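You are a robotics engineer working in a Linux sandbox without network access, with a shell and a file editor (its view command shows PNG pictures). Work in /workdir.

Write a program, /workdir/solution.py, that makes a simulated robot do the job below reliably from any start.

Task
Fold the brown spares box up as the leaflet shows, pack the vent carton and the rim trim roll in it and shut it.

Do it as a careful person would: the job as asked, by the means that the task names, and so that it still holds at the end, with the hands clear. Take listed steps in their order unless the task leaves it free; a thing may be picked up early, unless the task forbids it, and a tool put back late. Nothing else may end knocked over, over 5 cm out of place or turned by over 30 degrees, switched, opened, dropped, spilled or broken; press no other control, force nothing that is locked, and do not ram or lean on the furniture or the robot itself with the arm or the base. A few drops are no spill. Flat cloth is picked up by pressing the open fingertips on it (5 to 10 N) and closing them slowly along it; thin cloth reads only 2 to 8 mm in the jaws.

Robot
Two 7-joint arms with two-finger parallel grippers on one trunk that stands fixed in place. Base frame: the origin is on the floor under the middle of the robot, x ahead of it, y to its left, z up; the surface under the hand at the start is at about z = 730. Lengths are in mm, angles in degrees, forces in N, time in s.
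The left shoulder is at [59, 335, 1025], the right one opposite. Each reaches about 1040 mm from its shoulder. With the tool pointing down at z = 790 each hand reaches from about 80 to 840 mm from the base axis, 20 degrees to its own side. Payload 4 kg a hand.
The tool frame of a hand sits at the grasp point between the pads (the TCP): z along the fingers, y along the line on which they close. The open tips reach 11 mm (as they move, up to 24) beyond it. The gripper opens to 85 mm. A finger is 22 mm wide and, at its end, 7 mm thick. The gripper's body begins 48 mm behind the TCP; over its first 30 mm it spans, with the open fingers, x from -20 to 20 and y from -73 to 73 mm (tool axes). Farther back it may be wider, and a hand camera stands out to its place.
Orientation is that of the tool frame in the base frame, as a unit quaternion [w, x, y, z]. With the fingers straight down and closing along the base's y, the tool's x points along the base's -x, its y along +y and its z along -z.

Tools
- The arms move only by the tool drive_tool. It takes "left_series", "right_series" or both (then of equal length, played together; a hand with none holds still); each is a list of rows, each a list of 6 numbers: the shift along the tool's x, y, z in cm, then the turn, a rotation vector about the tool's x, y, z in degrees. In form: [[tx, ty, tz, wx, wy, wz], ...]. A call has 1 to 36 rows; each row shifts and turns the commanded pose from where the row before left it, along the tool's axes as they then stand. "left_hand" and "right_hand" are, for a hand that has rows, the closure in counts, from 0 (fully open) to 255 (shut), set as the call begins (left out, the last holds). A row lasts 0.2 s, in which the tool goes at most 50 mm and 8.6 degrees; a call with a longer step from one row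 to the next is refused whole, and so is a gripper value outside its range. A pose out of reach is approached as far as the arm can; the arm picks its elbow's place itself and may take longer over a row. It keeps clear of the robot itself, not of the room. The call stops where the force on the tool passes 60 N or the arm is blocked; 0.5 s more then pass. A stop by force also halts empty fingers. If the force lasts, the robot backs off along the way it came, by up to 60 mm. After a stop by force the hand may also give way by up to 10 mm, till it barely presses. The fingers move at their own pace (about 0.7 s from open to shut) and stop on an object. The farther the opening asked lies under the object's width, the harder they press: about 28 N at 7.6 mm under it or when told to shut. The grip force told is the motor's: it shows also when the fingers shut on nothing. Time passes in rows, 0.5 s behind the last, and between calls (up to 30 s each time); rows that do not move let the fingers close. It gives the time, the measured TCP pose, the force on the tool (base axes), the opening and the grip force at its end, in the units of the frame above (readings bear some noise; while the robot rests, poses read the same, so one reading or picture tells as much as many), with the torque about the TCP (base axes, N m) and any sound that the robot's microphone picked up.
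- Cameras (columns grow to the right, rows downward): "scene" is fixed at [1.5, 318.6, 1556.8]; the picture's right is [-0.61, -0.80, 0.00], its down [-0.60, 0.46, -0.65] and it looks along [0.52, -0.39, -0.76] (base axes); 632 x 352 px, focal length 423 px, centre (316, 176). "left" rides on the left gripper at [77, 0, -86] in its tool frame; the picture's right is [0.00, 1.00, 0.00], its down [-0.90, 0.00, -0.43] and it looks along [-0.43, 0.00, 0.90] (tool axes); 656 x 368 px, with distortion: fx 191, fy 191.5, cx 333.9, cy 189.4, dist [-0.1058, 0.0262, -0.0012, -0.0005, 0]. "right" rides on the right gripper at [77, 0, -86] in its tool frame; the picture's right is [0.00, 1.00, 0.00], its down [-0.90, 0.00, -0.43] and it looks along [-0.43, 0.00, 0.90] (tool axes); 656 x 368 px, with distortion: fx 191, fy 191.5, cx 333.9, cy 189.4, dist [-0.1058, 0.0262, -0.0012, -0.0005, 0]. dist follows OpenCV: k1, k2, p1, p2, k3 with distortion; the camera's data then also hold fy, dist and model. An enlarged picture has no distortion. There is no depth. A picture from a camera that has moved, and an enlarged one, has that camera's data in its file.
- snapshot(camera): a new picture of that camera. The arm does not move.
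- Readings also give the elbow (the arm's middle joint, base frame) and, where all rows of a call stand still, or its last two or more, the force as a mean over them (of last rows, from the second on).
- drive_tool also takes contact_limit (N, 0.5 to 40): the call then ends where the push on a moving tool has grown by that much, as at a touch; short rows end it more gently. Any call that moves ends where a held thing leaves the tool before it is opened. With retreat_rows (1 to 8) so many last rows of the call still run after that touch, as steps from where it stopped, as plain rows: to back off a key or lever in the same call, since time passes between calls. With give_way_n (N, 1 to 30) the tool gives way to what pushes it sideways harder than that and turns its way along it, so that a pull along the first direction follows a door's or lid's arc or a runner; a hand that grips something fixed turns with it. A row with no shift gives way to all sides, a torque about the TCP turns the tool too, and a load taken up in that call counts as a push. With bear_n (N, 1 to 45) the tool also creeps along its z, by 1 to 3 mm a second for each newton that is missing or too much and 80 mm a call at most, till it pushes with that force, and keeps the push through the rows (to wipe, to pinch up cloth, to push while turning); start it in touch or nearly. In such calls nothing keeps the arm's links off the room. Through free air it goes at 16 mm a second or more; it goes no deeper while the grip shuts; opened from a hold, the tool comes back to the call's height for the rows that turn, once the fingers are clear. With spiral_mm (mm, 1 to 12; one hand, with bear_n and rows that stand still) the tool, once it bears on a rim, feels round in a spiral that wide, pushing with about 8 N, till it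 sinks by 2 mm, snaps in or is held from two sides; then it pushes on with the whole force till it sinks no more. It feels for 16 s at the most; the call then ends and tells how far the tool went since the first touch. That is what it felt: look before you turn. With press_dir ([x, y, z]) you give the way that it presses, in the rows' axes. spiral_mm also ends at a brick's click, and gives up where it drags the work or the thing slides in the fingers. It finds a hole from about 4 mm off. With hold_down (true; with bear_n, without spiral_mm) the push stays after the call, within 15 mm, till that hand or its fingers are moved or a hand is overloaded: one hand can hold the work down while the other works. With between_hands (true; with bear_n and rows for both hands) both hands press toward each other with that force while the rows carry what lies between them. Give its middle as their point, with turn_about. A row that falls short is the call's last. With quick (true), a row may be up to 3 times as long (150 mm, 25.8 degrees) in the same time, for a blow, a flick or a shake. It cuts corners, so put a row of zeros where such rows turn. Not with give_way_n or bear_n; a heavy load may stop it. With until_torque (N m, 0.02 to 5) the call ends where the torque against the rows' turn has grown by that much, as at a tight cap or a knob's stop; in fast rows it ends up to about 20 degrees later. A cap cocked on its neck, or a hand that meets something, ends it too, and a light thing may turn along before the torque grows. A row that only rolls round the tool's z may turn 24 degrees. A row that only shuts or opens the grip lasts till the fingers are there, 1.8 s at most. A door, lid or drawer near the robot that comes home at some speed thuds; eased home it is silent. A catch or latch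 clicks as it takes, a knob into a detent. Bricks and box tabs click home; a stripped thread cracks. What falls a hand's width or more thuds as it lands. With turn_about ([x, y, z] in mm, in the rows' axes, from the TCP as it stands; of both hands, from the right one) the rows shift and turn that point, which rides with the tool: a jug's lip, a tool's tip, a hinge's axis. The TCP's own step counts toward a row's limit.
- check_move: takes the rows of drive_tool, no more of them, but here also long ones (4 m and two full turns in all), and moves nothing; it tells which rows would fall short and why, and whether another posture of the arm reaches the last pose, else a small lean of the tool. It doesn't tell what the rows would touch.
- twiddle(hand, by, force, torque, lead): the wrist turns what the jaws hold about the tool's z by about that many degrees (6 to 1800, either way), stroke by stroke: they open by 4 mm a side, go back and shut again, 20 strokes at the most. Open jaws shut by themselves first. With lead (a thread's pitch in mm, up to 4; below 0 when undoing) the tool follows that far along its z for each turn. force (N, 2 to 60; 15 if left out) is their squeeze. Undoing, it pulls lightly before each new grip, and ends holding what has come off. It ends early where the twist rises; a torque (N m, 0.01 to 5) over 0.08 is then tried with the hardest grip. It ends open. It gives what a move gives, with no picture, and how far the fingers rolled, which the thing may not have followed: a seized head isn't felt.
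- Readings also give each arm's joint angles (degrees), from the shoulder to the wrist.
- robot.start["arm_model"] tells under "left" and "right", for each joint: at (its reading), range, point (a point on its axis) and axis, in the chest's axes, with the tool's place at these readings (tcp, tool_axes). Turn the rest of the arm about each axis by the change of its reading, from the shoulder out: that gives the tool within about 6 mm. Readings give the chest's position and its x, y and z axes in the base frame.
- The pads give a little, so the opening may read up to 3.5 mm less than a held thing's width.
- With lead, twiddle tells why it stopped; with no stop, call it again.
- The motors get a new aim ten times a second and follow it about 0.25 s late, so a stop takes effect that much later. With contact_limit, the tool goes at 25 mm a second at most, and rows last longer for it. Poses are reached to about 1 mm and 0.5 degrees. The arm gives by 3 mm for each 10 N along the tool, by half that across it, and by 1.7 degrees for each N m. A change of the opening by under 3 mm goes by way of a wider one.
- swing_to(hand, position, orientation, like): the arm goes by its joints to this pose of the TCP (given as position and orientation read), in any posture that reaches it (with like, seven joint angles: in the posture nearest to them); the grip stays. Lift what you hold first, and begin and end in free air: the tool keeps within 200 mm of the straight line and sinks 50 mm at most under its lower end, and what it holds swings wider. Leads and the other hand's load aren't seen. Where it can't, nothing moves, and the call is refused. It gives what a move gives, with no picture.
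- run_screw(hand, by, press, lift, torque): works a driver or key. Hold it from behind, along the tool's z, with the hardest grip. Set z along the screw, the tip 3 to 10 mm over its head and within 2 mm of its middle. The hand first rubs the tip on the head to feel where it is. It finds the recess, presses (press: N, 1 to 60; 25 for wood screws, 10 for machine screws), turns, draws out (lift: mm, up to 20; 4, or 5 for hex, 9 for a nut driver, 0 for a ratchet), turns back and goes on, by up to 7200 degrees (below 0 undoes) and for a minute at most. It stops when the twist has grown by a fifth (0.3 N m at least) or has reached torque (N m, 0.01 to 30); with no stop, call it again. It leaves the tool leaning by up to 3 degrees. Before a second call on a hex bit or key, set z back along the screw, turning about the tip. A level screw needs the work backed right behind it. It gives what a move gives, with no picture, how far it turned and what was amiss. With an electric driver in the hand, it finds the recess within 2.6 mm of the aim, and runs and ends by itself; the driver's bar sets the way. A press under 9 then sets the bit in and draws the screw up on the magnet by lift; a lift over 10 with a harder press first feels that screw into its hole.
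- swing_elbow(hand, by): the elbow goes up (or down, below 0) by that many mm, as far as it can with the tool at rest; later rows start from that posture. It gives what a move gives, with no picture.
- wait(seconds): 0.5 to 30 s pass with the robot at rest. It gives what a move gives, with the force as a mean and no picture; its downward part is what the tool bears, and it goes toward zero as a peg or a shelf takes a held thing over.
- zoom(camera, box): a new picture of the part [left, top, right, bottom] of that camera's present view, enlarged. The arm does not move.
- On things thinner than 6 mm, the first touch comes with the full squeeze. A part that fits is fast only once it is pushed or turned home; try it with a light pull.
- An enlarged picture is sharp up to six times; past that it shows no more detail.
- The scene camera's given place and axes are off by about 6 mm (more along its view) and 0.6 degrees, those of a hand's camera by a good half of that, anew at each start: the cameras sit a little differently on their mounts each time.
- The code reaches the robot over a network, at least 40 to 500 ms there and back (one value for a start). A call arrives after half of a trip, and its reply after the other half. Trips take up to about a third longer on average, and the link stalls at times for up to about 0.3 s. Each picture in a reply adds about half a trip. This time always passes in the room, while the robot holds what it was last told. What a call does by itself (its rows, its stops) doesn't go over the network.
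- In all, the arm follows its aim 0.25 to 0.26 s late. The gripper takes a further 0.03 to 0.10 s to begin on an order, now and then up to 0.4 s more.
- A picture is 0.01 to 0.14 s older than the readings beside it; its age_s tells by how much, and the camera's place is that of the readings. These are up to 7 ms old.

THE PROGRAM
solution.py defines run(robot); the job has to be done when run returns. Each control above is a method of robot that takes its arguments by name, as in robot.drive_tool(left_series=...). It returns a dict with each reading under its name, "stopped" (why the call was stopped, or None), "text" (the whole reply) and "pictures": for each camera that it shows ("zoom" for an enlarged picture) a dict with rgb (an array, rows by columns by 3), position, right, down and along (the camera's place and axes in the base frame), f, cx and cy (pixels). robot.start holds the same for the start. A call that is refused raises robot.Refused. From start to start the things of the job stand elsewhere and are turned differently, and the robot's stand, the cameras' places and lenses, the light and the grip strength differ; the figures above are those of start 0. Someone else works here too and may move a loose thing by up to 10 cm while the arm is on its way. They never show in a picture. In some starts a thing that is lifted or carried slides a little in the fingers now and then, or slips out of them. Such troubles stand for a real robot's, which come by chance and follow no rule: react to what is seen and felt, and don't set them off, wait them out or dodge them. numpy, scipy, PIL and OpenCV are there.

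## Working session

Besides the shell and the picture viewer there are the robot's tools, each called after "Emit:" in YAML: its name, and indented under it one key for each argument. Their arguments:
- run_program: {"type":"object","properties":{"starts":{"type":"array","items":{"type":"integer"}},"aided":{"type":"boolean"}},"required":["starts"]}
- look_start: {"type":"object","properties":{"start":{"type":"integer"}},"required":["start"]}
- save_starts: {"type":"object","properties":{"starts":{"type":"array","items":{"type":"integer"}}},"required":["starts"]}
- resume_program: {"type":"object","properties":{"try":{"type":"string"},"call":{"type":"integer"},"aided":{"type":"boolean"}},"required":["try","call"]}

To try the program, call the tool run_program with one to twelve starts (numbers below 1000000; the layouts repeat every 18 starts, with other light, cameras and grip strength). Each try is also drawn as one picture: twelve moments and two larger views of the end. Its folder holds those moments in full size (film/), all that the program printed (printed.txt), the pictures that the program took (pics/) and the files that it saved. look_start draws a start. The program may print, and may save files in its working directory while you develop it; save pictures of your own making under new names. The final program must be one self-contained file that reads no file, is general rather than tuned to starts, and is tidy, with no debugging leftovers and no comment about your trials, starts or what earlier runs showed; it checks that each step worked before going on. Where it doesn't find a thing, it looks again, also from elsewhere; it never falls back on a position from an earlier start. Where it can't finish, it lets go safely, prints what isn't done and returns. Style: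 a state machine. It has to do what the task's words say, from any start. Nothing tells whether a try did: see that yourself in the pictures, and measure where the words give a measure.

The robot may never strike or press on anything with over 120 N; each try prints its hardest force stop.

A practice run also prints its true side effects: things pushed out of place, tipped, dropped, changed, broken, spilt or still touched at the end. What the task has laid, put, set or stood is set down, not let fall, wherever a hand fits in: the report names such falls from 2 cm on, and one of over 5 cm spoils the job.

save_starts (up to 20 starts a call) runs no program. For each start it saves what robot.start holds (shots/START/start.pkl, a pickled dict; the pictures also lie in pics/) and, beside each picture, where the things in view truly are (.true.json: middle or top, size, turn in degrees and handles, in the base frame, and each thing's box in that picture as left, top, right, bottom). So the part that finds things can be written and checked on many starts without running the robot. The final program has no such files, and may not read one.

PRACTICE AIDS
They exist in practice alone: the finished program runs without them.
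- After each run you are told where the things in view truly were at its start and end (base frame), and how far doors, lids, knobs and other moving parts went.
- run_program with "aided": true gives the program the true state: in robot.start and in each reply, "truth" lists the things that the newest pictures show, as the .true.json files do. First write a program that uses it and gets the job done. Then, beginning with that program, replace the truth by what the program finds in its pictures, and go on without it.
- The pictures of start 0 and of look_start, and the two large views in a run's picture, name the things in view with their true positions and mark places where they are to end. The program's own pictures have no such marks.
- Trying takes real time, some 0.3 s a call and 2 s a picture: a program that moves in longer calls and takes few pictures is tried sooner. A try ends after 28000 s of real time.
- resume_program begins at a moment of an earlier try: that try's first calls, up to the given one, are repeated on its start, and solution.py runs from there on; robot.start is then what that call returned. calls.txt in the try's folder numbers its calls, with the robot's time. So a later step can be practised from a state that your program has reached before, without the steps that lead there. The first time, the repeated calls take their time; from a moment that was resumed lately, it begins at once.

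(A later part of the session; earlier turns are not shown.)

```bash
cd /workdir; cat dev/src/f_job.py
```

```text
# ---------------------------------------------------------------------------------------------
# The job
# ---------------------------------------------------------------------------------------------

PAD = 11.0                  # half the width of a finger
ROLL_X = -20.0              # where the front wall is worked on
WALL_FACE = 82.0            # where a finger bears on its outer face
PADS = 6.5                  # half the thickness of the two shut fingers at their tips

# The shapes that the front wall rests in: from flat to half rolled, and rolled right over.
HALF_ROLLED = {"front wall": 51.0, "wall top": 55.0, "inner wall": 27.0}
ROLLED = {"front wall": 90.0, "wall top": 86.0, "inner wall": 94.0}
FRONT_SHAPES = [{name: share * angle for name, angle in HALF_ROLLED.items()}
                for share in np.arange(0, 1.45, 0.1)] + [ROLLED]

# The shapes that the lid rests in: from shut to tucked in loosely, and open.
TUCKED_GAPE = 15
LID_SHAPES = ([{"back wall": 87.0, "lid": 93.0 - gape, "flap": 87.0} for gape in range(0, 15, 2)]
              + [{"back wall": wall, "lid": lid, "flap": 55.0} for wall, lid in ((83.0, 68.0), (70.0, 55.0))]
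              + [{"back wall": wall, "lid": lid, "flap": 53.0} for lid in (45.0, 30.0, 15.0, 0.0) for wall in (52.0, 42.0)])


def lid_point(wall, lid, distance):
    """A point on the lid's outer face, so far from its hinge; both angles count from the table."""
    (c, s), (cl, sl) = cos_sin(wall), cos_sin(lid)
    return vec(0, BACK_HINGE - BACK_LENGTH * c - distance * cl - CARD / 2 * sl,
               CARD / 2 + BACK_LENGTH * s + distance * sl - CARD / 2 * cl)


def flap_point(gape, fold, distance):
    """A point on the flap's outer face, with the back wall upright and the lid so far from shut."""
    (c, s), (cf, sf) = cos_sin(gape), cos_sin(gape - fold)
    return vec(0, BACK_HINGE + LID_LENGTH * c + distance * cf - CARD / 2 * sf,
               CARD / 2 + BACK_LENGTH + LID_LENGTH * s + distance * sf + CARD / 2 * cf)


class Job(Bench):
    """The state machine. Each step is a state; 'arrange' and 'recover' lead back to the step at hand."""

    TRIES = 5               # for each step
    ARRANGEMENTS = 10       # in all

    def __init__(self, robot):
        super().__init__(robot)
        self.steps = {
            "find the things": lambda: self.survey(self.setbacks["find the things"]),
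            "feel the table": self.feel_table,
            "calibrate the cameras": self.calibrate,
            "fold the far side": partial(self.fold_side, "far"),
            "fold the near side": partial(self.fold_side, "near"),
            "fold the back ears": partial(self.fold_ears, "back"),
            "fold the front ears": partial(self.fold_ears, "front"),
            "roll the front wall": self.roll_front_wall,
            "fold the far wing": partial(self.fold_wing, "far"),
            "fold the near wing": partial(self.fold_wing, "near"),
            "fold the flap": self.fold_flap,
            "raise the back wall": self.raise_back_wall,
            "pack the vent carton": partial(self.pack, self.carton),
            "pack the rim trim roll": partial(self.pack, self.roll),
            "shut the lid": self.shut_lid}
        self.to_do = list(self.steps)
        self.setbacks = Counter()
        self.pinned = None
        self.inner_wall_creased = False

    def run(self):
        state = self.to_do[0]
        while state != "end":
            try:
                state = self.enter(state)
            except Setback as setback:
                print(f"{state}: {setback}")
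                state = self.after(state, setback)
        print("Not done: " + ", ".join(self.to_do) if self.to_do else "The box is packed and shut.")

    def enter(self, state):
        """Does the work of a state and names the next one."""
        if state in ("recover", "give up"):
            self.let_go()
            if state == "give up":
                return "end"
        elif state == "arrange":
            self.let_go()
            self.arrange(SHUTTING if self.to_do == ["shut the lid"] else FOLDING)
        else:
            self.steps[state]()
            self.to_do.remove(state)
            self.shapes = []
        return self.to_do[0] if self.to_do else "end"

    def after(self, state, setback):
        if state == "give up":
            return "end"
        misplaced = isinstance(setback, Misplaced)
        counter, limit = ("arrange", self.ARRANGEMENTS) if misplaced else (self.to_do[0], self.TRIES)
        self.setbacks[counter] += 1
        if self.setbacks[counter] >= limit:
            return "give up"
        if state.startswith("pack") and len(self.loose_items) == 2:
            # One item may be in the way of the other, so they change turns.
            self.to_do[:2] = self.to_do[1::-1]
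        return "arrange" if misplaced else "recover"

    # --- holding the box down

    def pin(self, end, x, y, force, against=(0, 0), stance=None):
        """Presses the box on the table with one hand, braced against a push. Returns the other hand."""
        holder, worker = self.hand[end], self.hand[-end]
        spot = vec(x, y, CARD)
        self.rig.drive({holder: holder.path(spot + 70 * Z, stance=stance or PINNING[end]),
                        worker: worker.path((20, y - end * 230, 210), stance=UPRIGHT)})
        self.hold_down(holder, worker, spot, vec(*against, force))
        return worker

    def hold_down(self, holder, worker, spot, force):
        """Presses on that spot of the box, and has the worker look where the box then lies."""
        holder.sink(spot + 9 * Z)
        holder.move(spot + 3 * Z, spot - holder.bend(force), step=7)
        meant = self.rig.frame.world(spot)
        self.follow_box(self.views(worker))
        if np.linalg.norm(self.rig.frame.world(spot) - meant) > 8:
            raise Misplaced("the box has moved")
        if holder.force[2] < force[2] / 2:
            raise Setback("the finger does not hold the box")
        self.pinned = holder, holder.tip, worker.aimed_tip

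    def follow_pin(self):
        """Shifts the box frame by as much as the pinning finger has been pushed along."""
        holder, tip, waiting = self.pinned
        shift = self.rig.frame.axes @ (holder.tip - tip)
        self.box.state["x"] += shift[0]
        self.box.state["y"] += shift[1]
        self.rig.frame = self.box.frame

    def inspect(self, worker):
        worker.move(self.pinned[2])
        self.follow_box(self.views(worker))

    def unpin(self):
        holder = self.pinned[0]
        self.rig.drive({holder: holder.lift_off(90)}, step=20)

    # --- folding

    def set_against_edge(self, hand, edge, outward, push):
        """Puts the fingertips on the table and presses them against the edge of a flat panel.
        Tells how the arm gives there, and how far from where it was expected the edge was met."""
        hand.move(edge + 7 * outward + 70 * Z)
        hand.sink(edge + 7 * outward + 6 * Z)
        give = hand.compliance()
        down = give @ (4 * Z) + Z
        hand.move(edge + 7 * outward - down, edge - outward - down, edge - give @ (push * outward + 4 * Z), step=4)
        if hand.force @ outward < push / 2.5:
            raise Setback("the finger slid over the panel's edge")
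        return give, outward * np.clip((hand.tip - edge) @ outward + 0.7, -4, 4)

    def fold_panel(self, hand, name, hinge, outward, length, angle, press, dwell):
        """Folds a short panel up and over to that angle, and holds it there while the crease sets."""
        def at(angle, radius, up=0.0):
            c, s = cos_sin(angle)
            return hinge + (radius * c + PAD) * outward + (radius * s + up) * Z

        def load(angle, radial, across=3.0):
            c, s = cos_sin(angle)
            return give @ ((radial * c + across * s) * outward + (radial * s - across * c) * Z)

        def reached():
            x, z = (hand.tip - hinge) @ outward - PAD, hand.tip[2] - CARD / 2
            return np.degrees(np.arctan2(z, x))

        rest, radius = self.box.state[name], length - 7
        self.shapes = angles_of(name, 0, 115, 5)
        if rest < 15:
            # The flat panel is lifted by the friction on its edge; then the finger fits under it.
            give, miss = self.set_against_edge(hand, at(0, length), outward, 17)
            hand.move(*(at(a, length, -0.5) + miss - load(a, 16) for a in (10, 20, 30, 35)))
            hand.move(at(25, length + 12), *(at(0, length + 10, up) for up in (8, 4, 1)))
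            self.follow_pin()
        else:
            start = at(rest, length) * (1, 1, 0) + 12 * outward + max(1.0, rest / 4) * Z
            hand.move(start * (1, 1, 0) + 70 * Z)
            hand.sink(start)
            give = hand.compliance()
        sweep = [(0, at(0, length, 1) - load(0, 4, 0)), (5, at(5, length, -2) - load(5, 7, 0))]
        sweep += [(a, at(a, length, -5) - load(a, 6)) for a in (15, 25, 35, 45)]
        sweep += [(a, at(a, radius) - load(a, 0, 4)) for a in range(60, min(angle, 135) + 1, 15)]
        hand.move(*(point for a, point in sweep if a >= rest - 15), step=12)
        hand.move(at(angle, radius, 2) - give @ (press * Z + 2 * outward), step=5)
        for _ in range(3):
            if reached() > angle - 1.5:
                break
            hand.move(hand.aimed_tip + 1.2 * (at(angle, radius) - at(reached(), radius)), step=5)
        if dwell:
            self.rig.wait(dwell)
        hand.move(*(at(a, radius, 6) for a in np.arange(angle - 5, 89, -15)),
                  at(70, length + 5, 8), at(0, length - 10, 75))
        self.box.state[name] = 0.55 * angle
        self.loose_hinges.add(name)
        self.inspect(hand)
        return self.box.state[name]

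    def fold_to(self, hand, name, hinge, outward, length, least, folds):
        """Folds the panel, harder each time, until it stays at the least angle."""
        for fold in folds:
            if self.box.state[name] >= least or self.fold_panel(hand, name, hinge, outward, length, *fold) >= least:
                return self.unpin()
        raise Setback(f"the {name} does not stay up")

    def fold_side(self, where):
        sign = SIDES[where]
        self.check_place()
        hand = self.pin(FRONT, -62 * sign, 20, 38, against=(-8 * sign, 0))
        self.fold_to(hand, f"{where} side", vec(sign * SIDE_HINGE, -15, 0), sign * X, SIDE_LENGTH, 77,
                     [(142, 10, 18), (148, 14, 20), (155, 16, 20)])

    def fold_ears(self, which):
        end = FRONT if which == "front" else REAR
        self.check_place()
        hand = self.pin(-end, 0, -42 * end, 28)
        for where, sign in SIDES.items():
            def at(angle, height=None):
                # The finger rises on the way, which keeps the ear's lower edge out of the slot in the floor.
                # It ends low, where it does not bend the side outward.
                c, s = cos_sin(angle)
                off = CARD / 2 + max(PAD * abs(c) + PADS * abs(s), 7.5 * abs(c) + 12.7 * abs(s))
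                return vec(sign * (SIDE_HINGE - 36 * s + off * c), end * (EAR_HINGE + 36 * c + off * s),
                           height or np.interp(angle, (20, 95, 110, 145), (12, 26, 26, 9)))

            name = f"{where} {which} ear"
            self.shapes = angles_of(name, -30, 90, 15)
            for _ in range(2):
                hand.move(at(-55, 90))
                hand.sink(at(-55), limit=8)
                hand.move(*(at(a) for a in (*range(-40, 156, 15), 170, 170)))
                hand.move(*(at(a) for a in range(155, 94, -15)), at(80, 28), at(60, 28), at(60, 90))
                self.box.state[name] = 88.0
                self.inspect(hand)
                if self.box.state[name] > 62:
                    break
            else:
                raise Setback(f"the {name} does not stay in")
        self.unpin()

    def roll_front_wall(self):
        """Raises the front wall, rolls its inner wall over the ears and locks its tabs in the floor."""
        self.check_place()
        hand = self.pin(REAR, ROLL_X, -45, 30, against=(0, -3), stance=LOCKING)
        self.shapes = FRONT_SHAPES
        if self.box.state["front wall"] < 80:
            if self.inner_wall_creased:
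                self.straddle_front_wall(hand)
            else:
                self.raise_front_wall(hand)
            self.pinch_front_wall(hand)
        self.lock_front_wall(hand)

    def raise_front_wall(self, hand):
        """Swings the wall up and brings its inner wall over until that is level."""
        def at(angle, radius, up=0.0, hinge=FRONT_HINGE):
            c, s = cos_sin(angle)
            return vec(ROLL_X, hinge + radius * c + PADS, radius * s + up)

        def load(angle, radial, across):
            c, s = cos_sin(angle)
            return give @ vec(0, radial * c + across * s, radial * s - across * c)

        if self.box.state["front wall"] < 15:
            # The flat inner wall is lifted by the friction on its edge; then it stays off the table.
            give, miss = self.set_against_edge(hand, at(0, FRONT_LENGTH), Y, 14)
            hand.move(*(at(a, 47, -0.5, 129) + miss - load(a, 15, 2) for a in range(10, 51, 10)))
            hand.move(at(35, 62, 0, 129), *(at(0, FRONT_LENGTH + 14, up) for up in (12, 6, 3)))
            self.follow_pin()
        else:
            hand.move(at(0, FRONT_LENGTH + 12, 70))
            hand.sink(at(0, FRONT_LENGTH + 12, 3))
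            give, miss = hand.compliance(), 0 * Y
        miss = np.minimum(miss, 0)
        hand.move(at(0, FRONT_LENGTH + 1, 1) + miss, step=6)
        self.box.state.update(HALF_ROLLED)
        hand.move(*(at(a, FRONT_LENGTH - 0.2 * a, -min(a / 3, 5)) + miss * (1 - a / 90)
                    - load(a, max(7 - a / 10, 1), 1.5) for a in np.arange(6, 91, 3.5)))
        hand.move(*(vec(ROLL_X, 83.5 - 31 * c, 48 + 31 * s) for c, s in map(cos_sin, range(75, 14, -5))))
        if hand.force[2] < 1.2:
            raise Setback("the front wall slipped from under the finger")
        hand.move((ROLL_X, 57, 55))
        hand.move(*[(ROLL_X, 66.5, 54)] * 3, grip=45)

    def straddle_front_wall(self, hand):
        """Brings up a wall that has sprung back half way: one finger outside it, one on its inner wall."""
        def pose(y, z, lean):
            c, s = cos_sin(lean)
            return hand.pose((ROLL_X, y - 21.5 * c - 2.5 * s, z + 21.5 * s - 2.5 * c), Stance(180, lean, 90))

        outside = FRONT_HINGE + 45 * cos_sin(self.box.state["front wall"])[0] + 6
        self.rig.drive({hand: [pose(outside + 25, 80, 30)]}, {hand: 42})
        self.rig.drive({hand: [pose(outside, 40, 30), pose(outside - 4, 28, 30), pose(WALL_FACE + 6, 33, 30),
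                               pose(WALL_FACE + 1, 34, 30), pose(WALL_FACE + 1, 38, 15),
                               pose(WALL_FACE + 2, 40, 0)]}, step=4)

    def pinch_front_wall(self, hand):
        """Takes the inner wall down with one fingertip, and then shuts the hand on both walls.
        An open finger curls if it has to slide, so the tip follows the inner wall's arc until that hangs
        steeply. Only then does it slide down to the floor, where the pad bears on the wall's edge."""
        hand.move(*((ROLL_X, y, z) for y, z in ((66.5, 43), (67.5, 32), (71.5, 24)) if z < hand.tip[2]), step=4)
        self.inner_wall_creased = True
        hand.slide((ROLL_X, 68, 19), 29)
        hand.slide((ROLL_X, 68.5, 6), 29)
        for _ in range(3):
            for opening, height in ((33, -1), (27, 2), (20, 3.5), (12, 4.5), (SHUT, 5), (SHUT, 8), (SHUT, 11)):
                hand.slide((ROLL_X, 83.5 - max(opening, 10) / 2, height), opening)
                if 7 < hand.opening < 11:
                    return
        raise Setback("the inner wall did not come down")

    def lock_front_wall(self, hand):
        """While one hand keeps the wall pinched, the other presses on its top until the tabs click home."""
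        presser = self.hand[REAR]
        ridge = hand.tip[1] - 1.2 if hand.holding else 78
        top = vec(72, ridge - 1, WALL_HEIGHT + 2)
        self.rig.drive({presser: presser.lift_off(85) + presser.path(top + 35 * Z)}, step=20)
        for _ in range(4):
            presser.sink(top + 9 * Z)
            with suppress(Slipped):
                presser.move(top - presser.bend(vec(0, -6 * hand.holding, 38)), step=4)
                if abs(presser.tip[1] - ridge) < 5:
                    # The tabs drop as the pinch eases. A wall that has not locked needs room to spring open.
                    for opening in (5, 60) if hand.holding else ():
                        hand.grip(opening)
                    break
                top[1] -= 1.5 * np.sign(presser.tip[1] - ridge)
            self.rig.drive({presser: presser.lift_off(top[2] + 9)}, step=5)
        else:
            raise Setback("the finger does not stay on the front wall's top")
        self.rig.drive({presser: presser.lift_off(100), hand: hand.lift_off(100)}, step=20)
        self.box.state.update(ROLLED, **{f"{where} side": 89.0 for where in SIDES})
        self.loose_hinges -= {f"{where} side" for where in SIDES}
        self.go_home()
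        self.follow_box(self.views())
        if self.box.state["front wall"] < 80 or "click" not in self.rig.sounds:
            raise Setback("the front wall is not locked")

    def fold_wing(self, where):
        sign = SIDES[where]
        self.check_place()
        hand = self.pin(FRONT, -62 * sign, -205, 38, against=(-8 * sign, 0))
        self.fold_to(hand, f"{where} wing", vec(sign * WING_HINGE, -235, 0), sign * X, WING_LENGTH, 91,
                     [(168, 5, 3), (170, 5, 5), (174, 6, 10)])

    def fold_flap(self):
        """The flap is only creased: its spring against the front wall is what keeps the lid shut."""
        self.check_place()
        hand = self.pin(FRONT, 0, -160, 38, against=(0, 8))
        hand.move(hand.aimed_tip, stance=LENGTHWISE)
        self.fold_to(hand, "flap", vec(0, FLAP_HINGE, 0), -Y, FLAP_LENGTH, 40, [(98, 0, 0), (102, 0, 0)])

    def raise_back_wall(self):
        self.check_place()
        hand = self.pin(FRONT, 0, -45, 25, stance=REACHING_IN)
        self.shapes = angles_of("back wall", 0, 60, 3)
        if self.box.state["back wall"] < 30:
            self.swing_lid_up(hand)
            self.box.state["back wall"] = 42.0
            self.loose_hinges |= {"back wall", "lid"}
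            self.follow_box(self.views(hand))
        self.unpin()
        if self.box.state["back wall"] < 30:
            raise Setback("the back wall does not stay up")

    def swing_lid_up(self, hand):
        """Takes the lid by its flap and swings it up until the back wall has stood upright."""
        def pose(angle):
            stance = Stance(180, 0.35 * angle, 90)
            (c, s), (cl, sl) = cos_sin(angle), cos_sin(stance.lean)
            tip = lid_point(min(90, 0.9 * angle), angle, LID_LENGTH + 0.5)
            return hand.pose(tip + 14.5 * vec(0, sl, cl) + CARD / 2 * vec(0, s, c), stance)

        rest = self.box.state["back wall"]
        corner = lid_point(rest, rest, LID_LENGTH)
        hand.move(corner + (0, -10, 80), grip=50)
        hand.sink(corner + (0, -8, 14))
        hand.move(*[corner + (0, 1, 16)] * 3, grip=SHUT)
        if not 1.5 < hand.opening < 8:
            raise Setback("the flap is not between the fingers")
        self.rig.drive({hand: [pose(angle) for angle in range(5, 101, 5) if angle > rest]})
        self.rig.wait(5)
        self.rig.drive({hand: [pose(angle) for angle in range(90, 49, -10)]})
        hand.grip(40)
        hand.move(hand.aimed_tip + 50 * vec(0, *cos_sin(70)))
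        hand.move((20, -290, 240), stance=UPRIGHT)

    # --- packing and shutting

    def pack(self, item):
        self.look_round()
        if not self.in_box(item) or self.widest_opening(item, self.plan_grasp(item)[0]) > item.width + 6:
            self.pick_up(item)
            self.put_in_box(item)
        views = self.views(self.rig.left)
        self.follow_box(views)
        if not self.locate_item(item, views, 128) or not self.in_box(item):
            raise Setback(f"the {item.name} is not in the box")
        self.loose_items.remove(item)
        for other in (self.carton, self.roll):
            if other not in self.loose_items and self.locate_item(other, views, 128) and not self.in_box(other):
                self.loose_items.append(other)
                self.to_do.insert(1, f"pack the {other.name}")

    def put_in_box(self, item):
        """Carries the item over a wall, round the lid if that is in the way, and sets it on the floor."""
        frame, route, clearance = self.box.frame, [], WALL_HEIGHT + 12
        if frame.local(item.frame.origin)[1] < BACK_HINGE:
            route = [frame.world((152, y, 0)) for y in (-300, -60)]
            clearance = max(clearance, self.box.edges()[0][:, 2].max() - self.height - 92)
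        for _ in range(4):
            frame, spot = self.box.frame, self.packing_place(item)
            self.carry(item, route + [spot], clearance, frame.yaw)
            self.follow_box(self.views())
            self.rig.frame, route = Frame(0, 0, self.height), []
            if np.linalg.norm(self.box.frame.origin - frame.origin) < 8 and self.set_down(item, spot, frame.yaw):
                return
        raise Setback(f"the {item.name} does not go into the box")

    def packing_place(self, item):
        """A spot on the box's floor that leaves room for the wings, the flap and the other item."""
        frame = self.box.frame
        wanted = vec(-34 if item is self.carton else 46, -2, CARD)
        spots = np.array([(x, y, CARD) for x in range(-46, 47, 4) for y in range(-26, 23, 4)], float)
        places = frame.world(spots)
        room = np.minimum(self.item_room(places, frame.yaw, item), self.hand_room(places, 180 + frame.yaw, item))
        return places[np.argmax(np.minimum(room, 10) - np.linalg.norm(spots - wanted, axis=1) / 30)]

    def in_box(self, item):
        return np.all(np.abs(self.box.frame.local(item.edges()[0])[:, :2]) < (SIDE_HINGE, FRONT_HINGE))

    def shut_lid(self):
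        self.shapes = LID_SHAPES
        self.go_home()
        self.follow_box(self.views())
        if self.gape() > TUCKED_GAPE:
            self.tuck_flap()
            self.go_home()
            self.follow_box(self.views())
        if self.gape() > TUCKED_GAPE:
            raise Setback("the flap did not stay in")
        hand, other = self.hand[REAR], self.hand[FRONT]
        self.rig.drive({hand: hand.path((0, 45, 110)), other: other.path((20, 260, 230))})
        hand.move((0, 45, WALL_HEIGHT - 3), touch=12, step=5)
        hand.move(*[hand.aimed_tip] * 5, (0, 45, 150), step=10)
        # A gape shows best from low down at the side.
        self.rig.drive({hand: hand.path((-80, -110, 150)), other: other.path((-80, 130, 150))})
        self.box.state.update(LID_SHAPES[0])
        self.follow_box(self.views())
        if self.gape() > 5:
            raise Setback("the lid does not stay shut")
        self.go_home()

    def gape(self):
        return 180 - self.box.state["back wall"] - self.box.state["lid"]

    def tuck_flap(self):
        """With the box held by its front wall, brings the lid over and steers its flap in behind that wall."""
        def on_flap(gape, fold):
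            # The pull on the flap draws the back wall out a little.
            return flap_point(gape, fold, 22) + beyond - (2 + gape / 7.5) * Y

        holder, hand = self.hand[FRONT], self.hand[REAR]
        self.place = self.choose_place(SHUTTING)
        if np.linalg.norm(self.place.origin - self.box.frame.origin) > 18 or abs(self.box.state["yaw"]) > 10:
            raise Misplaced("the box is hard to reach")
        top = vec(-18, 75, WALL_HEIGHT + 11)
        for share in (0.5, 1.0):
            stance = ANCHORING._replace(lean=share * ANCHORING.lean)
            self.rig.drive({holder: holder.path(top + (0, 40, 170), stance=stance), hand: hand.path((20, -200, 260))})
            if holder is self.rig.right:
                # Its elbow sinks toward the next bench as the hand turns level.
                holder.raise_elbow()
        holder.move(top + 40 * Z)
        self.hold_down(holder, hand, top, 30 * Z)
        hand.move((10, -290, 240), (10, -290, 120), stance=LENGTHWISE)
        hand.move(*(lid_point(0.9 * a, a, 154.7) + (10, -PAD, -18) for a in range(45, 86, 10)),
                  *(lid_point(min(90, 0.9 * a), a, 135) + (10, -PAD, 0) for a in range(95, 136, 10)), step=15)
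        hand.move(*(lid_point(90, a, 135) + (10, -PAD, 0) for a in (145, 149)), stance=TUCKING, step=8)
        beyond, fold = vec(18, PAD, 1), min(self.box.state["flap"], 60)
        corner = flap_point(31, fold, 0)
        hand.move(corner + (18, -PAD, 2), corner + beyond + Z, flap_point(31, fold, 20) + beyond, step=6)
        give = hand.compliance()
        hand.move(*(on_flap(gape, fold) - give @ vec(0, (fold - 50) / 8, 1.5)
                    for gape, fold in ((30, 65), (29, 75), (28, 88), (26, 96), (22, 101))), step=3)
        lag = hand.aimed_tip - hand.tip
        hand.move(*(on_flap(gape, fold) + lag for gape, fold in ((22, 101), (17, 102), (13, 101), (8.5, 98))), step=3)
        # The finger leaves the flap sideways, or it would draw the lid up again.
        clear = vec(18, hand.tip[1] + 14, WALL_HEIGHT + 2)
        hand.move(clear, clear, step=3)
        hand.move(clear + (0, 4, 60), step=10)
        holder.move(holder.tip + 4 * Z, holder.tip + (0, 60, 20), step=10)
        self.rig.drive({holder: holder.path(holder.aimed_tip + (0, 40, 120)), hand: hand.path((20, 0, 230))})
        self.box.state.update(LID_SHAPES[4])


def run(robot):
    Job(robot).run()
```

```bash
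cd /workdir; cat dev/src/c_vision.py; cat dev/shim.py; cat dev/sm.sh dev/lg.sh
```

```text
# ---------------------------------------------------------------------------------------------
# Seeing
# ---------------------------------------------------------------------------------------------

TABLE_COLOUR = vec(112, 148, 130)
PLACE = dict(x=30.0, y=30.0, yaw=10.0)      # how far a fit may be expected to move a thing
FOUND, SURE = 0.5, 0.75                     # the share of a thing's outline that has to agree


class View:
    """A picture with its colours sorted. `mount` corrects the camera's given place: a shift, a turn
    in degrees, and the pixels by which the card's edge seems to lie too far out."""

    def __init__(self, picture, mount):
        self.picture = picture
        self.mount = mount
        self.axes = np.array([picture["right"], picture["down"], picture["along"]], float)
        rgb = cv2.GaussianBlur(np.asarray(picture["rgb"], np.float32), (0, 0), 0.7)
        green = (rgb[..., 1] > 1.15 * rgb[..., 0] + 3) & (rgb[..., 1] > rgb[..., 2])
        glare = rgb.min(axis=2) > 225
        if green.sum() > 500:
            rgb *= TABLE_COLOUR / np.median(rgb[green], axis=0)
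        self.green = rgb[..., 1]
        total = rgb.sum(axis=2) + 15
        warm = (rgb[..., 0] - rgb[..., 1]) / total
        yellow = (rgb[..., 1] - rgb[..., 2]) / total
        light = total / TABLE_COLOUR.sum()
        bright = np.maximum(light - 1.45, glare - 0.5) / 10
        # Each tone is above zero on things of that colour.
        self.tones = {
            "table": np.minimum(-0.04 - warm, yellow),
            "brown": np.minimum(warm + 0.025, yellow - 0.035),
            "blue": np.maximum(-0.02 - yellow, np.minimum(bright, 0.02 - yellow)),
            "black": np.minimum.reduce([warm + 0.045, 0.035 - yellow, yellow + 0.03, (0.95 - light) / 5])}
        labels, _ = ndimage.label(self.tones["black"] > 0)
        own_hand = np.isin(labels, labels[-1, labels.shape[1] // 4:-labels.shape[1] // 4]) & (labels > 0)
        self.masks = {colour: (tone > 0) & ~own_hand for colour, tone in self.tones.items()}
        # White counts as blue only where it is print or glare on something blue.
        labels, _ = ndimage.label(self.masks["blue"])
        share = np.bincount(labels.ravel(), (yellow < -0.07).ravel()) / np.bincount(labels.ravel())
        self.masks["blue"] &= share[labels] > 0.15
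        self.masks["black"] = ndimage.binary_fill_holes(self.masks["black"]) & ~self.masks["blue"]

    @property
    def eye(self):
        return self.picture["position"] + self.mount[:3] @ self.axes

    def project(self, points):
        """The pixels at which the points show; far off the picture for those out of sight."""
        picture = self.picture
        axes = Rotation.from_rotvec(np.radians(self.mount[3:6])).as_matrix() @ self.axes
        x, y, z = np.moveaxis((points - self.eye) @ axes.T, -1, 0)
        x, y = x / np.maximum(z, 1e-3), y / np.maximum(z, 1e-3)
        r2 = x * x + y * y
        k1, k2, p1, p2, k3 = picture.get("dist", np.zeros(5))
        gain = 1 + r2 * (k1 + r2 * (k2 + r2 * k3))
        u = (x * gain + 2 * p1 * x * y + p2 * (r2 + 2 * x * x)) * picture["f"] + picture["cx"]
        v = (y * gain + 2 * p2 * x * y + p1 * (r2 + 2 * y * y)) * picture.get("fy", picture["f"]) + picture["cy"]
        return np.where((r2 < 6)[..., None], np.stack([u, v], -1), -1e4)

    def background(self, colour):
        return (self.masks["table"] | self.masks["brown"]) & ~self.masks[colour]

    @staticmethod
    def sample(image, pixels, order=0):
        return ndimage.map_coordinates(image.astype(np.float32), [pixels[..., 1], pixels[..., 0]], order=order)

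    def likeness(self, colour):
        """1 where the picture shows that colour, -1 on its background, 0 on anything else."""
        return self.masks[colour] * 1.0 - self.background(colour)

    def silhouette(self, thing):
        mask = np.zeros(self.green.shape, np.uint8)
        pixels = np.round(self.project(thing.edges()[0])).astype(np.int32)
        for index in range(len(thing.slabs)):
            own = pixels[(thing.owners == index) & (pixels[:, 0] > -9000)]
            if len(own) > 2:
                cv2.fillConvexPoly(mask, cv2.convexHull(own), 1)
        return mask > 0

    def find_edges(self, thing, reach):
        """Looks across the thing's expected outline for the real one, so many pixels each way."""
        which, points, normals = thing.outline(self.eye, 5.0)
        pixels = self.project(points)
        along = self.project(points + thing.edges(which)[1]) - pixels
        across = along @ [[0, 1], [-1, 0]] / (np.linalg.norm(along, axis=1)[:, None] + 1e-9)
        across *= np.sign(np.sum(across * (self.project(points + normals) - pixels), axis=1))[:, None]
        steps = np.arange(-reach - 2, reach + 2.1, 0.5)
        lines = pixels[:, None] + steps[:, None] * across[:, None]
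        tone = self.sample(self.tones[thing.colour], lines, order=1)
        inside = self.sample(self.masks[thing.colour], lines) > 0
        outside = self.sample(self.background(thing.colour), lines) > 0
        before, after = tone[:, 4:-5], tone[:, 5:-4]
        crossing = (before > 0) & (after <= 0) & inside[:, :-9] & outside[:, 9:]
        offsets = np.where(crossing, steps[4:-5] + 0.5 * before / np.maximum(before - after, 1e-9), np.inf)
        offsets = offsets[np.arange(len(which)), np.abs(offsets).argmin(axis=1)]
        found = np.isfinite(offsets)
        plain = (inside | outside)[:, [0, -1]].all(axis=1)
        pixels, across = pixels[found] + offsets[found, None] * across[found], across[found]
        if thing.colour == "black":
            pixels = self.halfway(pixels, across)
        return which[found], pixels, across, np.sum(plain | found)

    def halfway(self, pixels, across):
        """In the blur at a dark thing's edge the background's hue prevails: brightness tells the edge better."""
        steps = np.arange(-1.5, 3.6, 0.5)
        light = self.sample(self.green, pixels[:, None] + steps[:, None] * across[:, None], order=1)
        dark = (light[:, -1:] - light) / np.maximum(light[:, -1:] - light[:, :1], 10)
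        return pixels + (steps[0] - 0.25 + 0.5 * np.clip(dark, 0, 1).sum(axis=1))[:, None] * across


def match(thing, views, margin, shifts=((0, 0),), yaws=(0,)):
    """How well the thing's outline suits the views (-1 to 1), for each of the turns and shifts."""
    centre = thing.frame.origin
    shifts = np.c_[shifts, np.zeros(len(shifts))][:, None] + centre
    scores = np.zeros((len(yaws), len(shifts)))
    for view in views:
        _, points, normals = thing.outline(view.eye, margin)
        likeness = view.likeness(thing.colour)
        every = max(1, len(points) * scores.size // 3000000)
        for sign in (1, -1) if len(points) else ():
            probes = (points - sign * margin * normals - centre)[::every]
            for row, yaw in zip(scores, yaws):
                row += sign * view.sample(likeness, view.project(shifts + probes @ turn(Z, yaw).T)).mean(axis=1)
    return scores / (2 * len(views))


def search(thing, views, span, step, yaws, allowed=None, count=1):
    """The likeliest states of the thing within span of where it was, the best first."""
    ticks = np.arange(-span, span + 1, step)
    shifts = np.stack(np.meshgrid(ticks, ticks), -1).reshape(-1, 2)
    if allowed:
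        shifts = shifts[allowed(shifts + thing.frame.origin[:2])]
    if not len(shifts):
        return []
    scores = match(thing, views, max(0.8 * step, 4.0), shifts, yaws)
    states = []
    for row in np.argsort(-scores.max(axis=1))[:count]:
        x, y = thing.frame.origin[:2] + shifts[scores[row].argmax()]
        states.append(dict(thing.state, x=x, y=y, yaw=wrap(thing.state["yaw"] + yaws[row])))
    return states


def fit(thing, views, spreads, mounts=()):
    """Fits the outline to the edges in the views. Free to change are the entries of the thing's state
    that have a spread, and the given camera mounts. Tells what share of the outline in sight agrees."""
    free = [(thing.state, key, thing.state[key], spread) for key, spread in spreads.items()]
    free += [(mount, i, 0.0, spread) for mount in mounts for i, spread in enumerate((4, 4, 8, 0.5, 0.5, 0.5, 0.5))]
    for reach in (7, 5, 3, 2.5, 2.5):
        edges = [view.find_edges(thing, reach) for view in views]

        def misses():
            points = thing.edges()[0]
            return np.concatenate([
                np.sum((pixels - view.project(points[which])) * across, axis=1) - view.mount[6]
                for view, (which, pixels, across, _) in zip(views, edges)])

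        miss = misses()
        if len(miss) < 12:
            return 0.0
        slopes = []
        for owner, key, _, spread in free:
            owner[key] += 0.01 * spread
            slopes.append((miss - misses()) / 0.01)
            owner[key] -= 0.01 * spread
        slopes = np.array(slopes)
        drift = np.array([(owner[key] - expected) / spread for owner, key, expected, spread in free])
        change = np.zeros(len(free))
        for _ in range(5):
            weighted = slopes / (1 + ((miss - change @ slopes) / (reach / 4)) ** 2)
            change = np.linalg.solve(weighted @ slopes.T + np.eye(len(free)), weighted @ miss - drift)
        for (owner, key, _, spread), amount in zip(free, change):
            owner[key] += amount * spread
    return np.sum(np.abs(misses()) < 1.5) / sum(edge[3] for edge in edges)


def locate(thing, views, spreads, span, step, yaws, allowed=None, mounts=()):
    """Finds the thing where it was or else within span of there. Tells what share of its outline agrees,
    or 0 if it is not found. The given camera mounts are fitted anew along with it."""
    def agreement(state):
        thing.state = dict(state)
        for mount in mounts:
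            mount[:] = 0
        return fit(thing, views, spreads, mounts)

    def sharpen(state):
        thing.state = state
        return search(thing, views, step, step / 4, np.arange(-8, 9, 2) if len(yaws) > 1 else yaws)[0]

    before = dict(thing.state)
    share = 0.0 if mounts else agreement(before)
    if share < SURE:
        thing.state = before
        guesses = [sharpen(state) for state in [before] + search(thing, views, span, step, yaws, allowed, count=5)]
        share = agreement(max(guesses, key=agreement))
    if share < FOUND:
        thing.state = before
        return 0.0
    return share


def read_hinges(thing, views, shapes):
    """Gives the thing that one of the shapes (hinge angles by name) which suits the views best,
    by its outline and by its area. It stays as expected where they can't tell."""
    expected = {name: thing.state[name] for name in shapes[0]}
    area = max(1, sum(view.silhouette(thing).sum() for view in views))

    def score(shape):
        thing.state.update(shape)
        cover = sum(view.likeness(thing.colour)[view.silhouette(thing)].sum() for view in views) / area
        return match(thing, views, 4.0)[0, 0] + cover - max(abs(shape[name] - expected[name]) for name in shape) / 2000

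    thing.state.update(max([expected, *shapes], key=score))


def angles_of(name, first, last, step):
    return [{name: float(angle)} for angle in range(first, last + 1, step)]


class TableMap:
    """The table seen from above: where its top is, and what other things stand on it."""

    CELL = 4.0
    CORNER = vec(100, -700)
    SIZE = (220, 350)

    def __init__(self, views, height):
        cells = np.moveaxis(np.indices(self.SIZE), 0, -1) * self.CELL + self.CORNER
        points = np.dstack([cells, np.full(self.SIZE, height)])
        bare = np.any([view.sample(view.masks["table"], view.project(points)) for view in views], axis=0)
        labels, _ = ndimage.label(ndimage.binary_opening(bare, iterations=2))
        areas = np.bincount(labels.ravel())
        self.bare = (labels > 0) & (areas[labels] > 1500)
        if not self.bare.any():
            raise Setback("the table is not in sight")
        self.top = self.fill(np.argwhere(self.bare))
        self.inside = ndimage.distance_transform_edt(np.pad(self.top, 1))[1:-1, 1:-1] * self.CELL
        self.inside -= ndimage.distance_transform_edt(~self.top) * self.CELL
        self.clear = None

    def fill(self, cells):
        hull = cv2.convexHull(np.round(cells[:, ::-1]).astype(np.int32))
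        return cv2.fillConvexPoly(np.zeros(self.SIZE, np.uint8), hull, 1) > 0

    def mark_obstacles(self, things):
        """Whatever hides the table, besides these things, is to be kept clear of."""
        blocked = self.top & ~self.bare
        for thing in things:
            for corners, rotation, shift in zip(thing.corners, *thing.placements()):
                footprint = self.fill(((corners @ rotation.T + shift)[:, :2] - self.CORNER) / self.CELL)
                blocked &= ndimage.distance_transform_edt(~footprint) * self.CELL > 12 + corners[:, 2].max()
        blocked = ndimage.binary_opening(blocked, iterations=4)
        self.clear = ndimage.distance_transform_edt(~blocked) * self.CELL if blocked.any() else self.inside * 0 + 500

    def block(self, spot):
        """Notes an obstacle that was felt rather than seen."""
        cells = np.moveaxis(np.indices(self.SIZE), 0, -1) * self.CELL + self.CORNER
        self.clear = np.minimum(self.clear, np.linalg.norm(cells - spot[:2], axis=-1))

    def read(self, image, points):
        cells = (np.asarray(points)[..., :2] - self.CORNER) / self.CELL
        return ndimage.map_coordinates(image, np.moveaxis(cells, -1, 0), order=1, mode="nearest")

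    def from_edge(self, points):
        return self.read(self.inside, points)

    def from_obstacles(self, points):
        return self.read(self.clear, points)




# ======================= development shim (not part of the final program) =======================
import time as _time, pickle as _pickle
np.set_printoptions(precision=1,suppress=True,linewidth=200)
_T0=_time.time(); _LOG=open('log.txt','w')
def log(*a):
    _LOG.write(' '.join(str(x) for x in a)+'\n'); _LOG.flush()
_SH={'right side':'NS','left side':'FS','right front ear':'NFE','left front ear':'FFE','right back ear':'NBE','left back ear':'FBE','front wall':'FW','wall top':'WT','inner wall':'IW','back wall':'BW','lid':'LID','right lid wing':'NW','left lid wing':'FWg','lid flap':'FL'}
class Spy:
    def __init__(s,robot):
        s.r=robot; s.start=robot.start; s.Refused=robot.Refused; s.n=0; s.truth={}; s.fresh=set(); s.t=0; s.note(robot.start); s.rig=None
    def note(s,r):
        s.t=r.get('time_s',s.t)
        if r.get('truth'):
            s.fresh=set()
            for t in r['truth']: s.truth[t['name']]=t; s.fresh.add(t['name'])
    def angles(s):
        return ' '.join(f"{v}={s.truth['brown spares box '+k]['now']:.0f}{'' if 'brown spares box '+k in s.fresh else '?'}" for k,v in _SH.items() if 'brown spares box '+k in s.truth and abs(s.truth['brown spares box '+k]['now'])>0.5)
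    def box(s):
        b=s.truth.get('brown spares box')
        return f"box {b['centre']} {b['yaw']} {b['tilt']}" if b else ''
    def __getattr__(s,name):
        def f(**kw):
            r=getattr(s.r,name)(**kw); s.n+=1; s.note(r)
            e=r.get('right_elbow')
            if e is not None and e[2]<1160 and e[1]<-560: log('   ELBOW',s.n,np.array(e))
            for l in r['text'].split('\n'):
                if 'left_position' in r and not l.startswith(('time_s','left_','right_','chest','stops so')) and 'joints allow' not in l and l.strip(): log('   TEXT',l[:250])
            return r
        return f
def _state(job):
    s=job.box.state
    return f"est ({s['x']:.1f},{s['y']:.1f},{s['z']:.1f}) {s['yaw']:.1f} "+' '.join(f"{''.join(w[0] for w in k.split())}={v:.0f}" for k,v in s.items() if k not in('x','y','z','yaw','handed') and abs(v)>.5)
def _save(job,spy,tag):
    d=dict(mounts={h.side:m for h,m in job.mounts.items()},box=job.box.state,carton=job.carton.state,roll=job.roll.state,loose=[i.colour for i in job.loose_items],hinges=job.loose_hinges,height=job.height,table=job.table.__dict__ if job.table else None,place=job.place.__dict__ if job.place else None,to_do=job.to_do,model={k:_START[0][k] for k in('arm_model','chest axes','chest position')},sounds=job.rig.sounds,shapes=job.shapes,creased=job.inner_wall_creased)
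    _pickle.dump(d,open(f'state_{spy.n}.pkl','wb'))
_START=[]; _RESUME=None; _STOP=None; _VERBOSE=True
def _dev(robot):
    spy=Spy(robot)
    if _RESUME:
        import zlib,base64; d=_pickle.loads(zlib.decompress(base64.b64decode(_RESUME)))
        spy.start=dict(spy.wait(seconds=0.5),**d['model'])
    _START.append(spy.start); job=Job(spy); rig=job.rig
    if _RESUME:
        for h in rig.hands: job.mounts[h][:]=d['mounts'][h.side]
        job.box.state=d['box']; job.carton.state=d['carton']; job.roll.state=d['roll']; job.loose_items=[i for i in job.loose_items if i.colour in d['loose']]
        job.loose_hinges=d['hinges']; job.height=d['height']; job.table=TableMap.__new__(TableMap); job.table.__dict__.update(d['table']); job.place=Frame(0,0,0); job.place.__dict__.update(d['place'])
        job.to_do=[t for t in d['to_do'] if t in job.steps]; job.hand=dict(zip((FRONT,REAR),rig.hands[::job.box.state['handed']])); rig.frame=job.box.frame; rig.sounds=d['sounds']; job.shapes=d.get('shapes',[]); job.inner_wall_creased=d.get('creased',False)
        job.let_go(); job.setbacks[job.to_do[0]]=globals().get('_RETRY',0)
    def head(): return f"[{spy.n}] t={spy.t:.0f}/{_time.time()-_T0:.0f}"
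    enter=job.enter
    def enter2(state):
        log('==',head(),state,'|',spy.angles(),spy.box(),'|',_state(job))
        if state in job.steps and job.table: _save(job,spy,state)
        if state==_STOP: return 'end'
        try: return enter(state)
        except Setback as e: log('!! SETBACK',head(),type(e).__name__,e); raise
    job.enter=enter2
    drive=rig.drive
    def drive2(paths,grips=None,step=40,touch=None):
        import sys; f=sys._getframe(1)
        while f.f_code.co_name in('move','sink','grip','slide'): f=f.f_back
        try: return drive(paths,grips,step,touch)
        finally: log('  ',head(),f.f_code.co_name,*(f"{h.side[0]} {h.tip} e{(h.measured()-h.aim)[:3]@rig.frame.axes} F{h.force} w{h.opening}" for h in paths),spy.angles())
    rig.drive=drive2
    g=globals(); loc=g['locate']; ft=g['fit']; last=[0]
    def fit2(*a,**k): last[0]=ft(*a,**k); return last[0]
    g['fit']=fit2
    fb=job.follow_box
    def fb2(views):
        try: return fb(views)
        finally: log('  ',head(),f'LOOK q={last[0]:.2f}',_state(job),'|',spy.box(),spy.angles() if job.shapes else '')
    job.follow_box=fb2
    li=job.locate_item
    def li2(item,*a,**k):
        r=li(item,*a,**k); t=spy.truth.get('vent carton' if item is job.carton else 'rim trim roll',{})
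        log('  ',head(),'ITEM',item.colour,r,f'q={last[0]:.2f}',item.frame.origin,round(item.state['yaw']),t.get('centre'),t.get('yaw'),t.get('tilt')); return r
    job.locate_item=li2
    cp=job.choose_place
    def cp2(*a):
        r=cp(*a); log('   PLACE',r.origin,r.handed); return r
    job.choose_place=cp2
    try: job.run()
    except Exception:
        import traceback; log(traceback.format_exc()); raise
    log('== END',head(),job.to_do,spy.angles(),spy.box(),'|',_state(job))
run=_dev
#!/bin/bash
# sm.sh RUN : one-screen summary of each try of a run
for d in /workdir/runs/$1*; do echo "--- $(basename $d): $(tail -1 $d/printed.txt | cut -c1-150)"
grep -e '!!' -e Traceback -e Error -e '== END' $d/log.txt | sed -E 's/\| est.*//; s/ +/ /g' | cut -c1-230 | head -${N:-12}
grep TEXT $d/log.txt | grep -v -e 'as much as was asked' -e 'heard: click' | cut -c9-130 | sort | uniq -c | sort -rn | head -${M:-4}
done
#!/bin/bash
# lg.sh RUN [from-pattern] [lines]
d=$(ls -d /workdir/runs/$1* | tail -1)
awk -v p="${2:-.}" '$0~p{f=1} f' $d/log.txt | grep -v -e ITEM -e go_home -e 'let_go' | sed -E 's/ +/ /g; s/\[ /[/g; s/ \]/]/g; s/ t=([0-9]+)\/[0-9]+/ t\1/; s/ w0\.[0-9]//g' | sed -E "${STRIP:-s/ (NS|FS|NFE|FFE|NBE|FBE|fs|ns|ffe|fbe|nfe|nbe)=-?[0-9]+\??//g}" | cut -c1-${W:-190} | head -${3:-80}
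```

```bash
cd /workdir; cp -r dev/src dev/src_ctx9; ls runs | head -8; ls runs/002_start0 runs/001* ; ls pics start0/pics; ls dev
```

```text
002_start0
003_start0
004_start0
005_start0
006_start0
007_start0
008_start0
009_start0
runs/002_start0:
calls.txt
film.png
leaf.png
pics
printed.txt
solution.py
pics:

start0/pics:
000_left.json
000_left.png
000_right.json
000_right.png
000_scene.json
000_scene.png
col.py
ed.py
err.py
exp1.py
fitc.py
fw.sh
geo.py
kin.py
lg.sh
lib0.py
lib1.py
lib2.py
m1.py
mk.py
mont.py
o12.png
o6.png
o9.png
ops.py
shim.py
sm.sh
src
src_ctx5
src_ctx8
src_ctx9
t1.py
t10.py
t11.py
t12.py
t13.py
t14.py
t2.py
t3.py
t4.py
t5.py
t6.py
t7.py
t8.py
t9.py
top.py
top12.npy
top6.npy
top9.npy
vlib.py
x1.py
x2.py
x3.py
x4.py
x5.pyls: cannot access 'runs/001*': No such file or directory
```

View /workdir/start0/pics/000_scene.png

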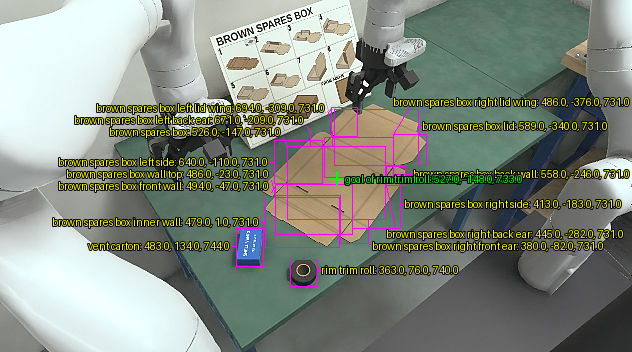

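View /workdir/runs/002_start0/leaf.png

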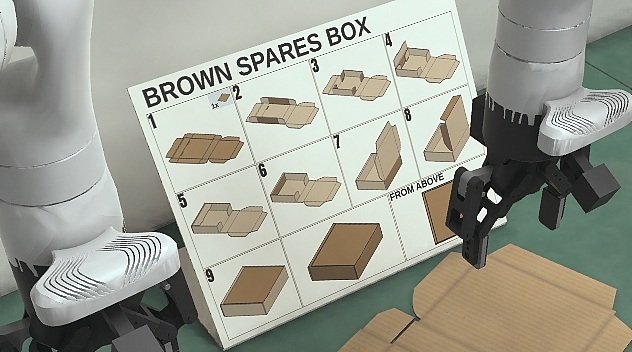

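```bash
cd /workdir; ls runs/002_start0/pics; cat runs/002_start0/solution.py | head -30; ls runs | tail -15; df -h /workdir | tail -1; nproc
```

```text
001_zoom.png
import numpy as np
from PIL import Image
def run(robot):
    r=robot.zoom(camera="scene",box=[205,0,375,150])
    Image.fromarray(r['pictures']['zoom']['rgb']).save('leaf.png')
    print(r['text'])
    for k,b in enumerate([[210,20,290,100],[280,0,360,80],[220,75,300,150],[290,50,370,125]]):
        r=robot.zoom(camera="scene",box=b)
    r=robot.zoom(camera="scene",box=[255,95,435,255])
    print({k:v for k,v in r['pictures']['zoom'].items() if k!='rgb'})
    print(dir(robot))
059_start57
060_start63
061_start57
062_start61
062_start64
062_start65
062_start66
062_start67
062_start68
062_start69
062_start70
062_start73
062_start75
062_start78
062_start81
/dev/vda        252G  2.9G   79G   4% /
2
```

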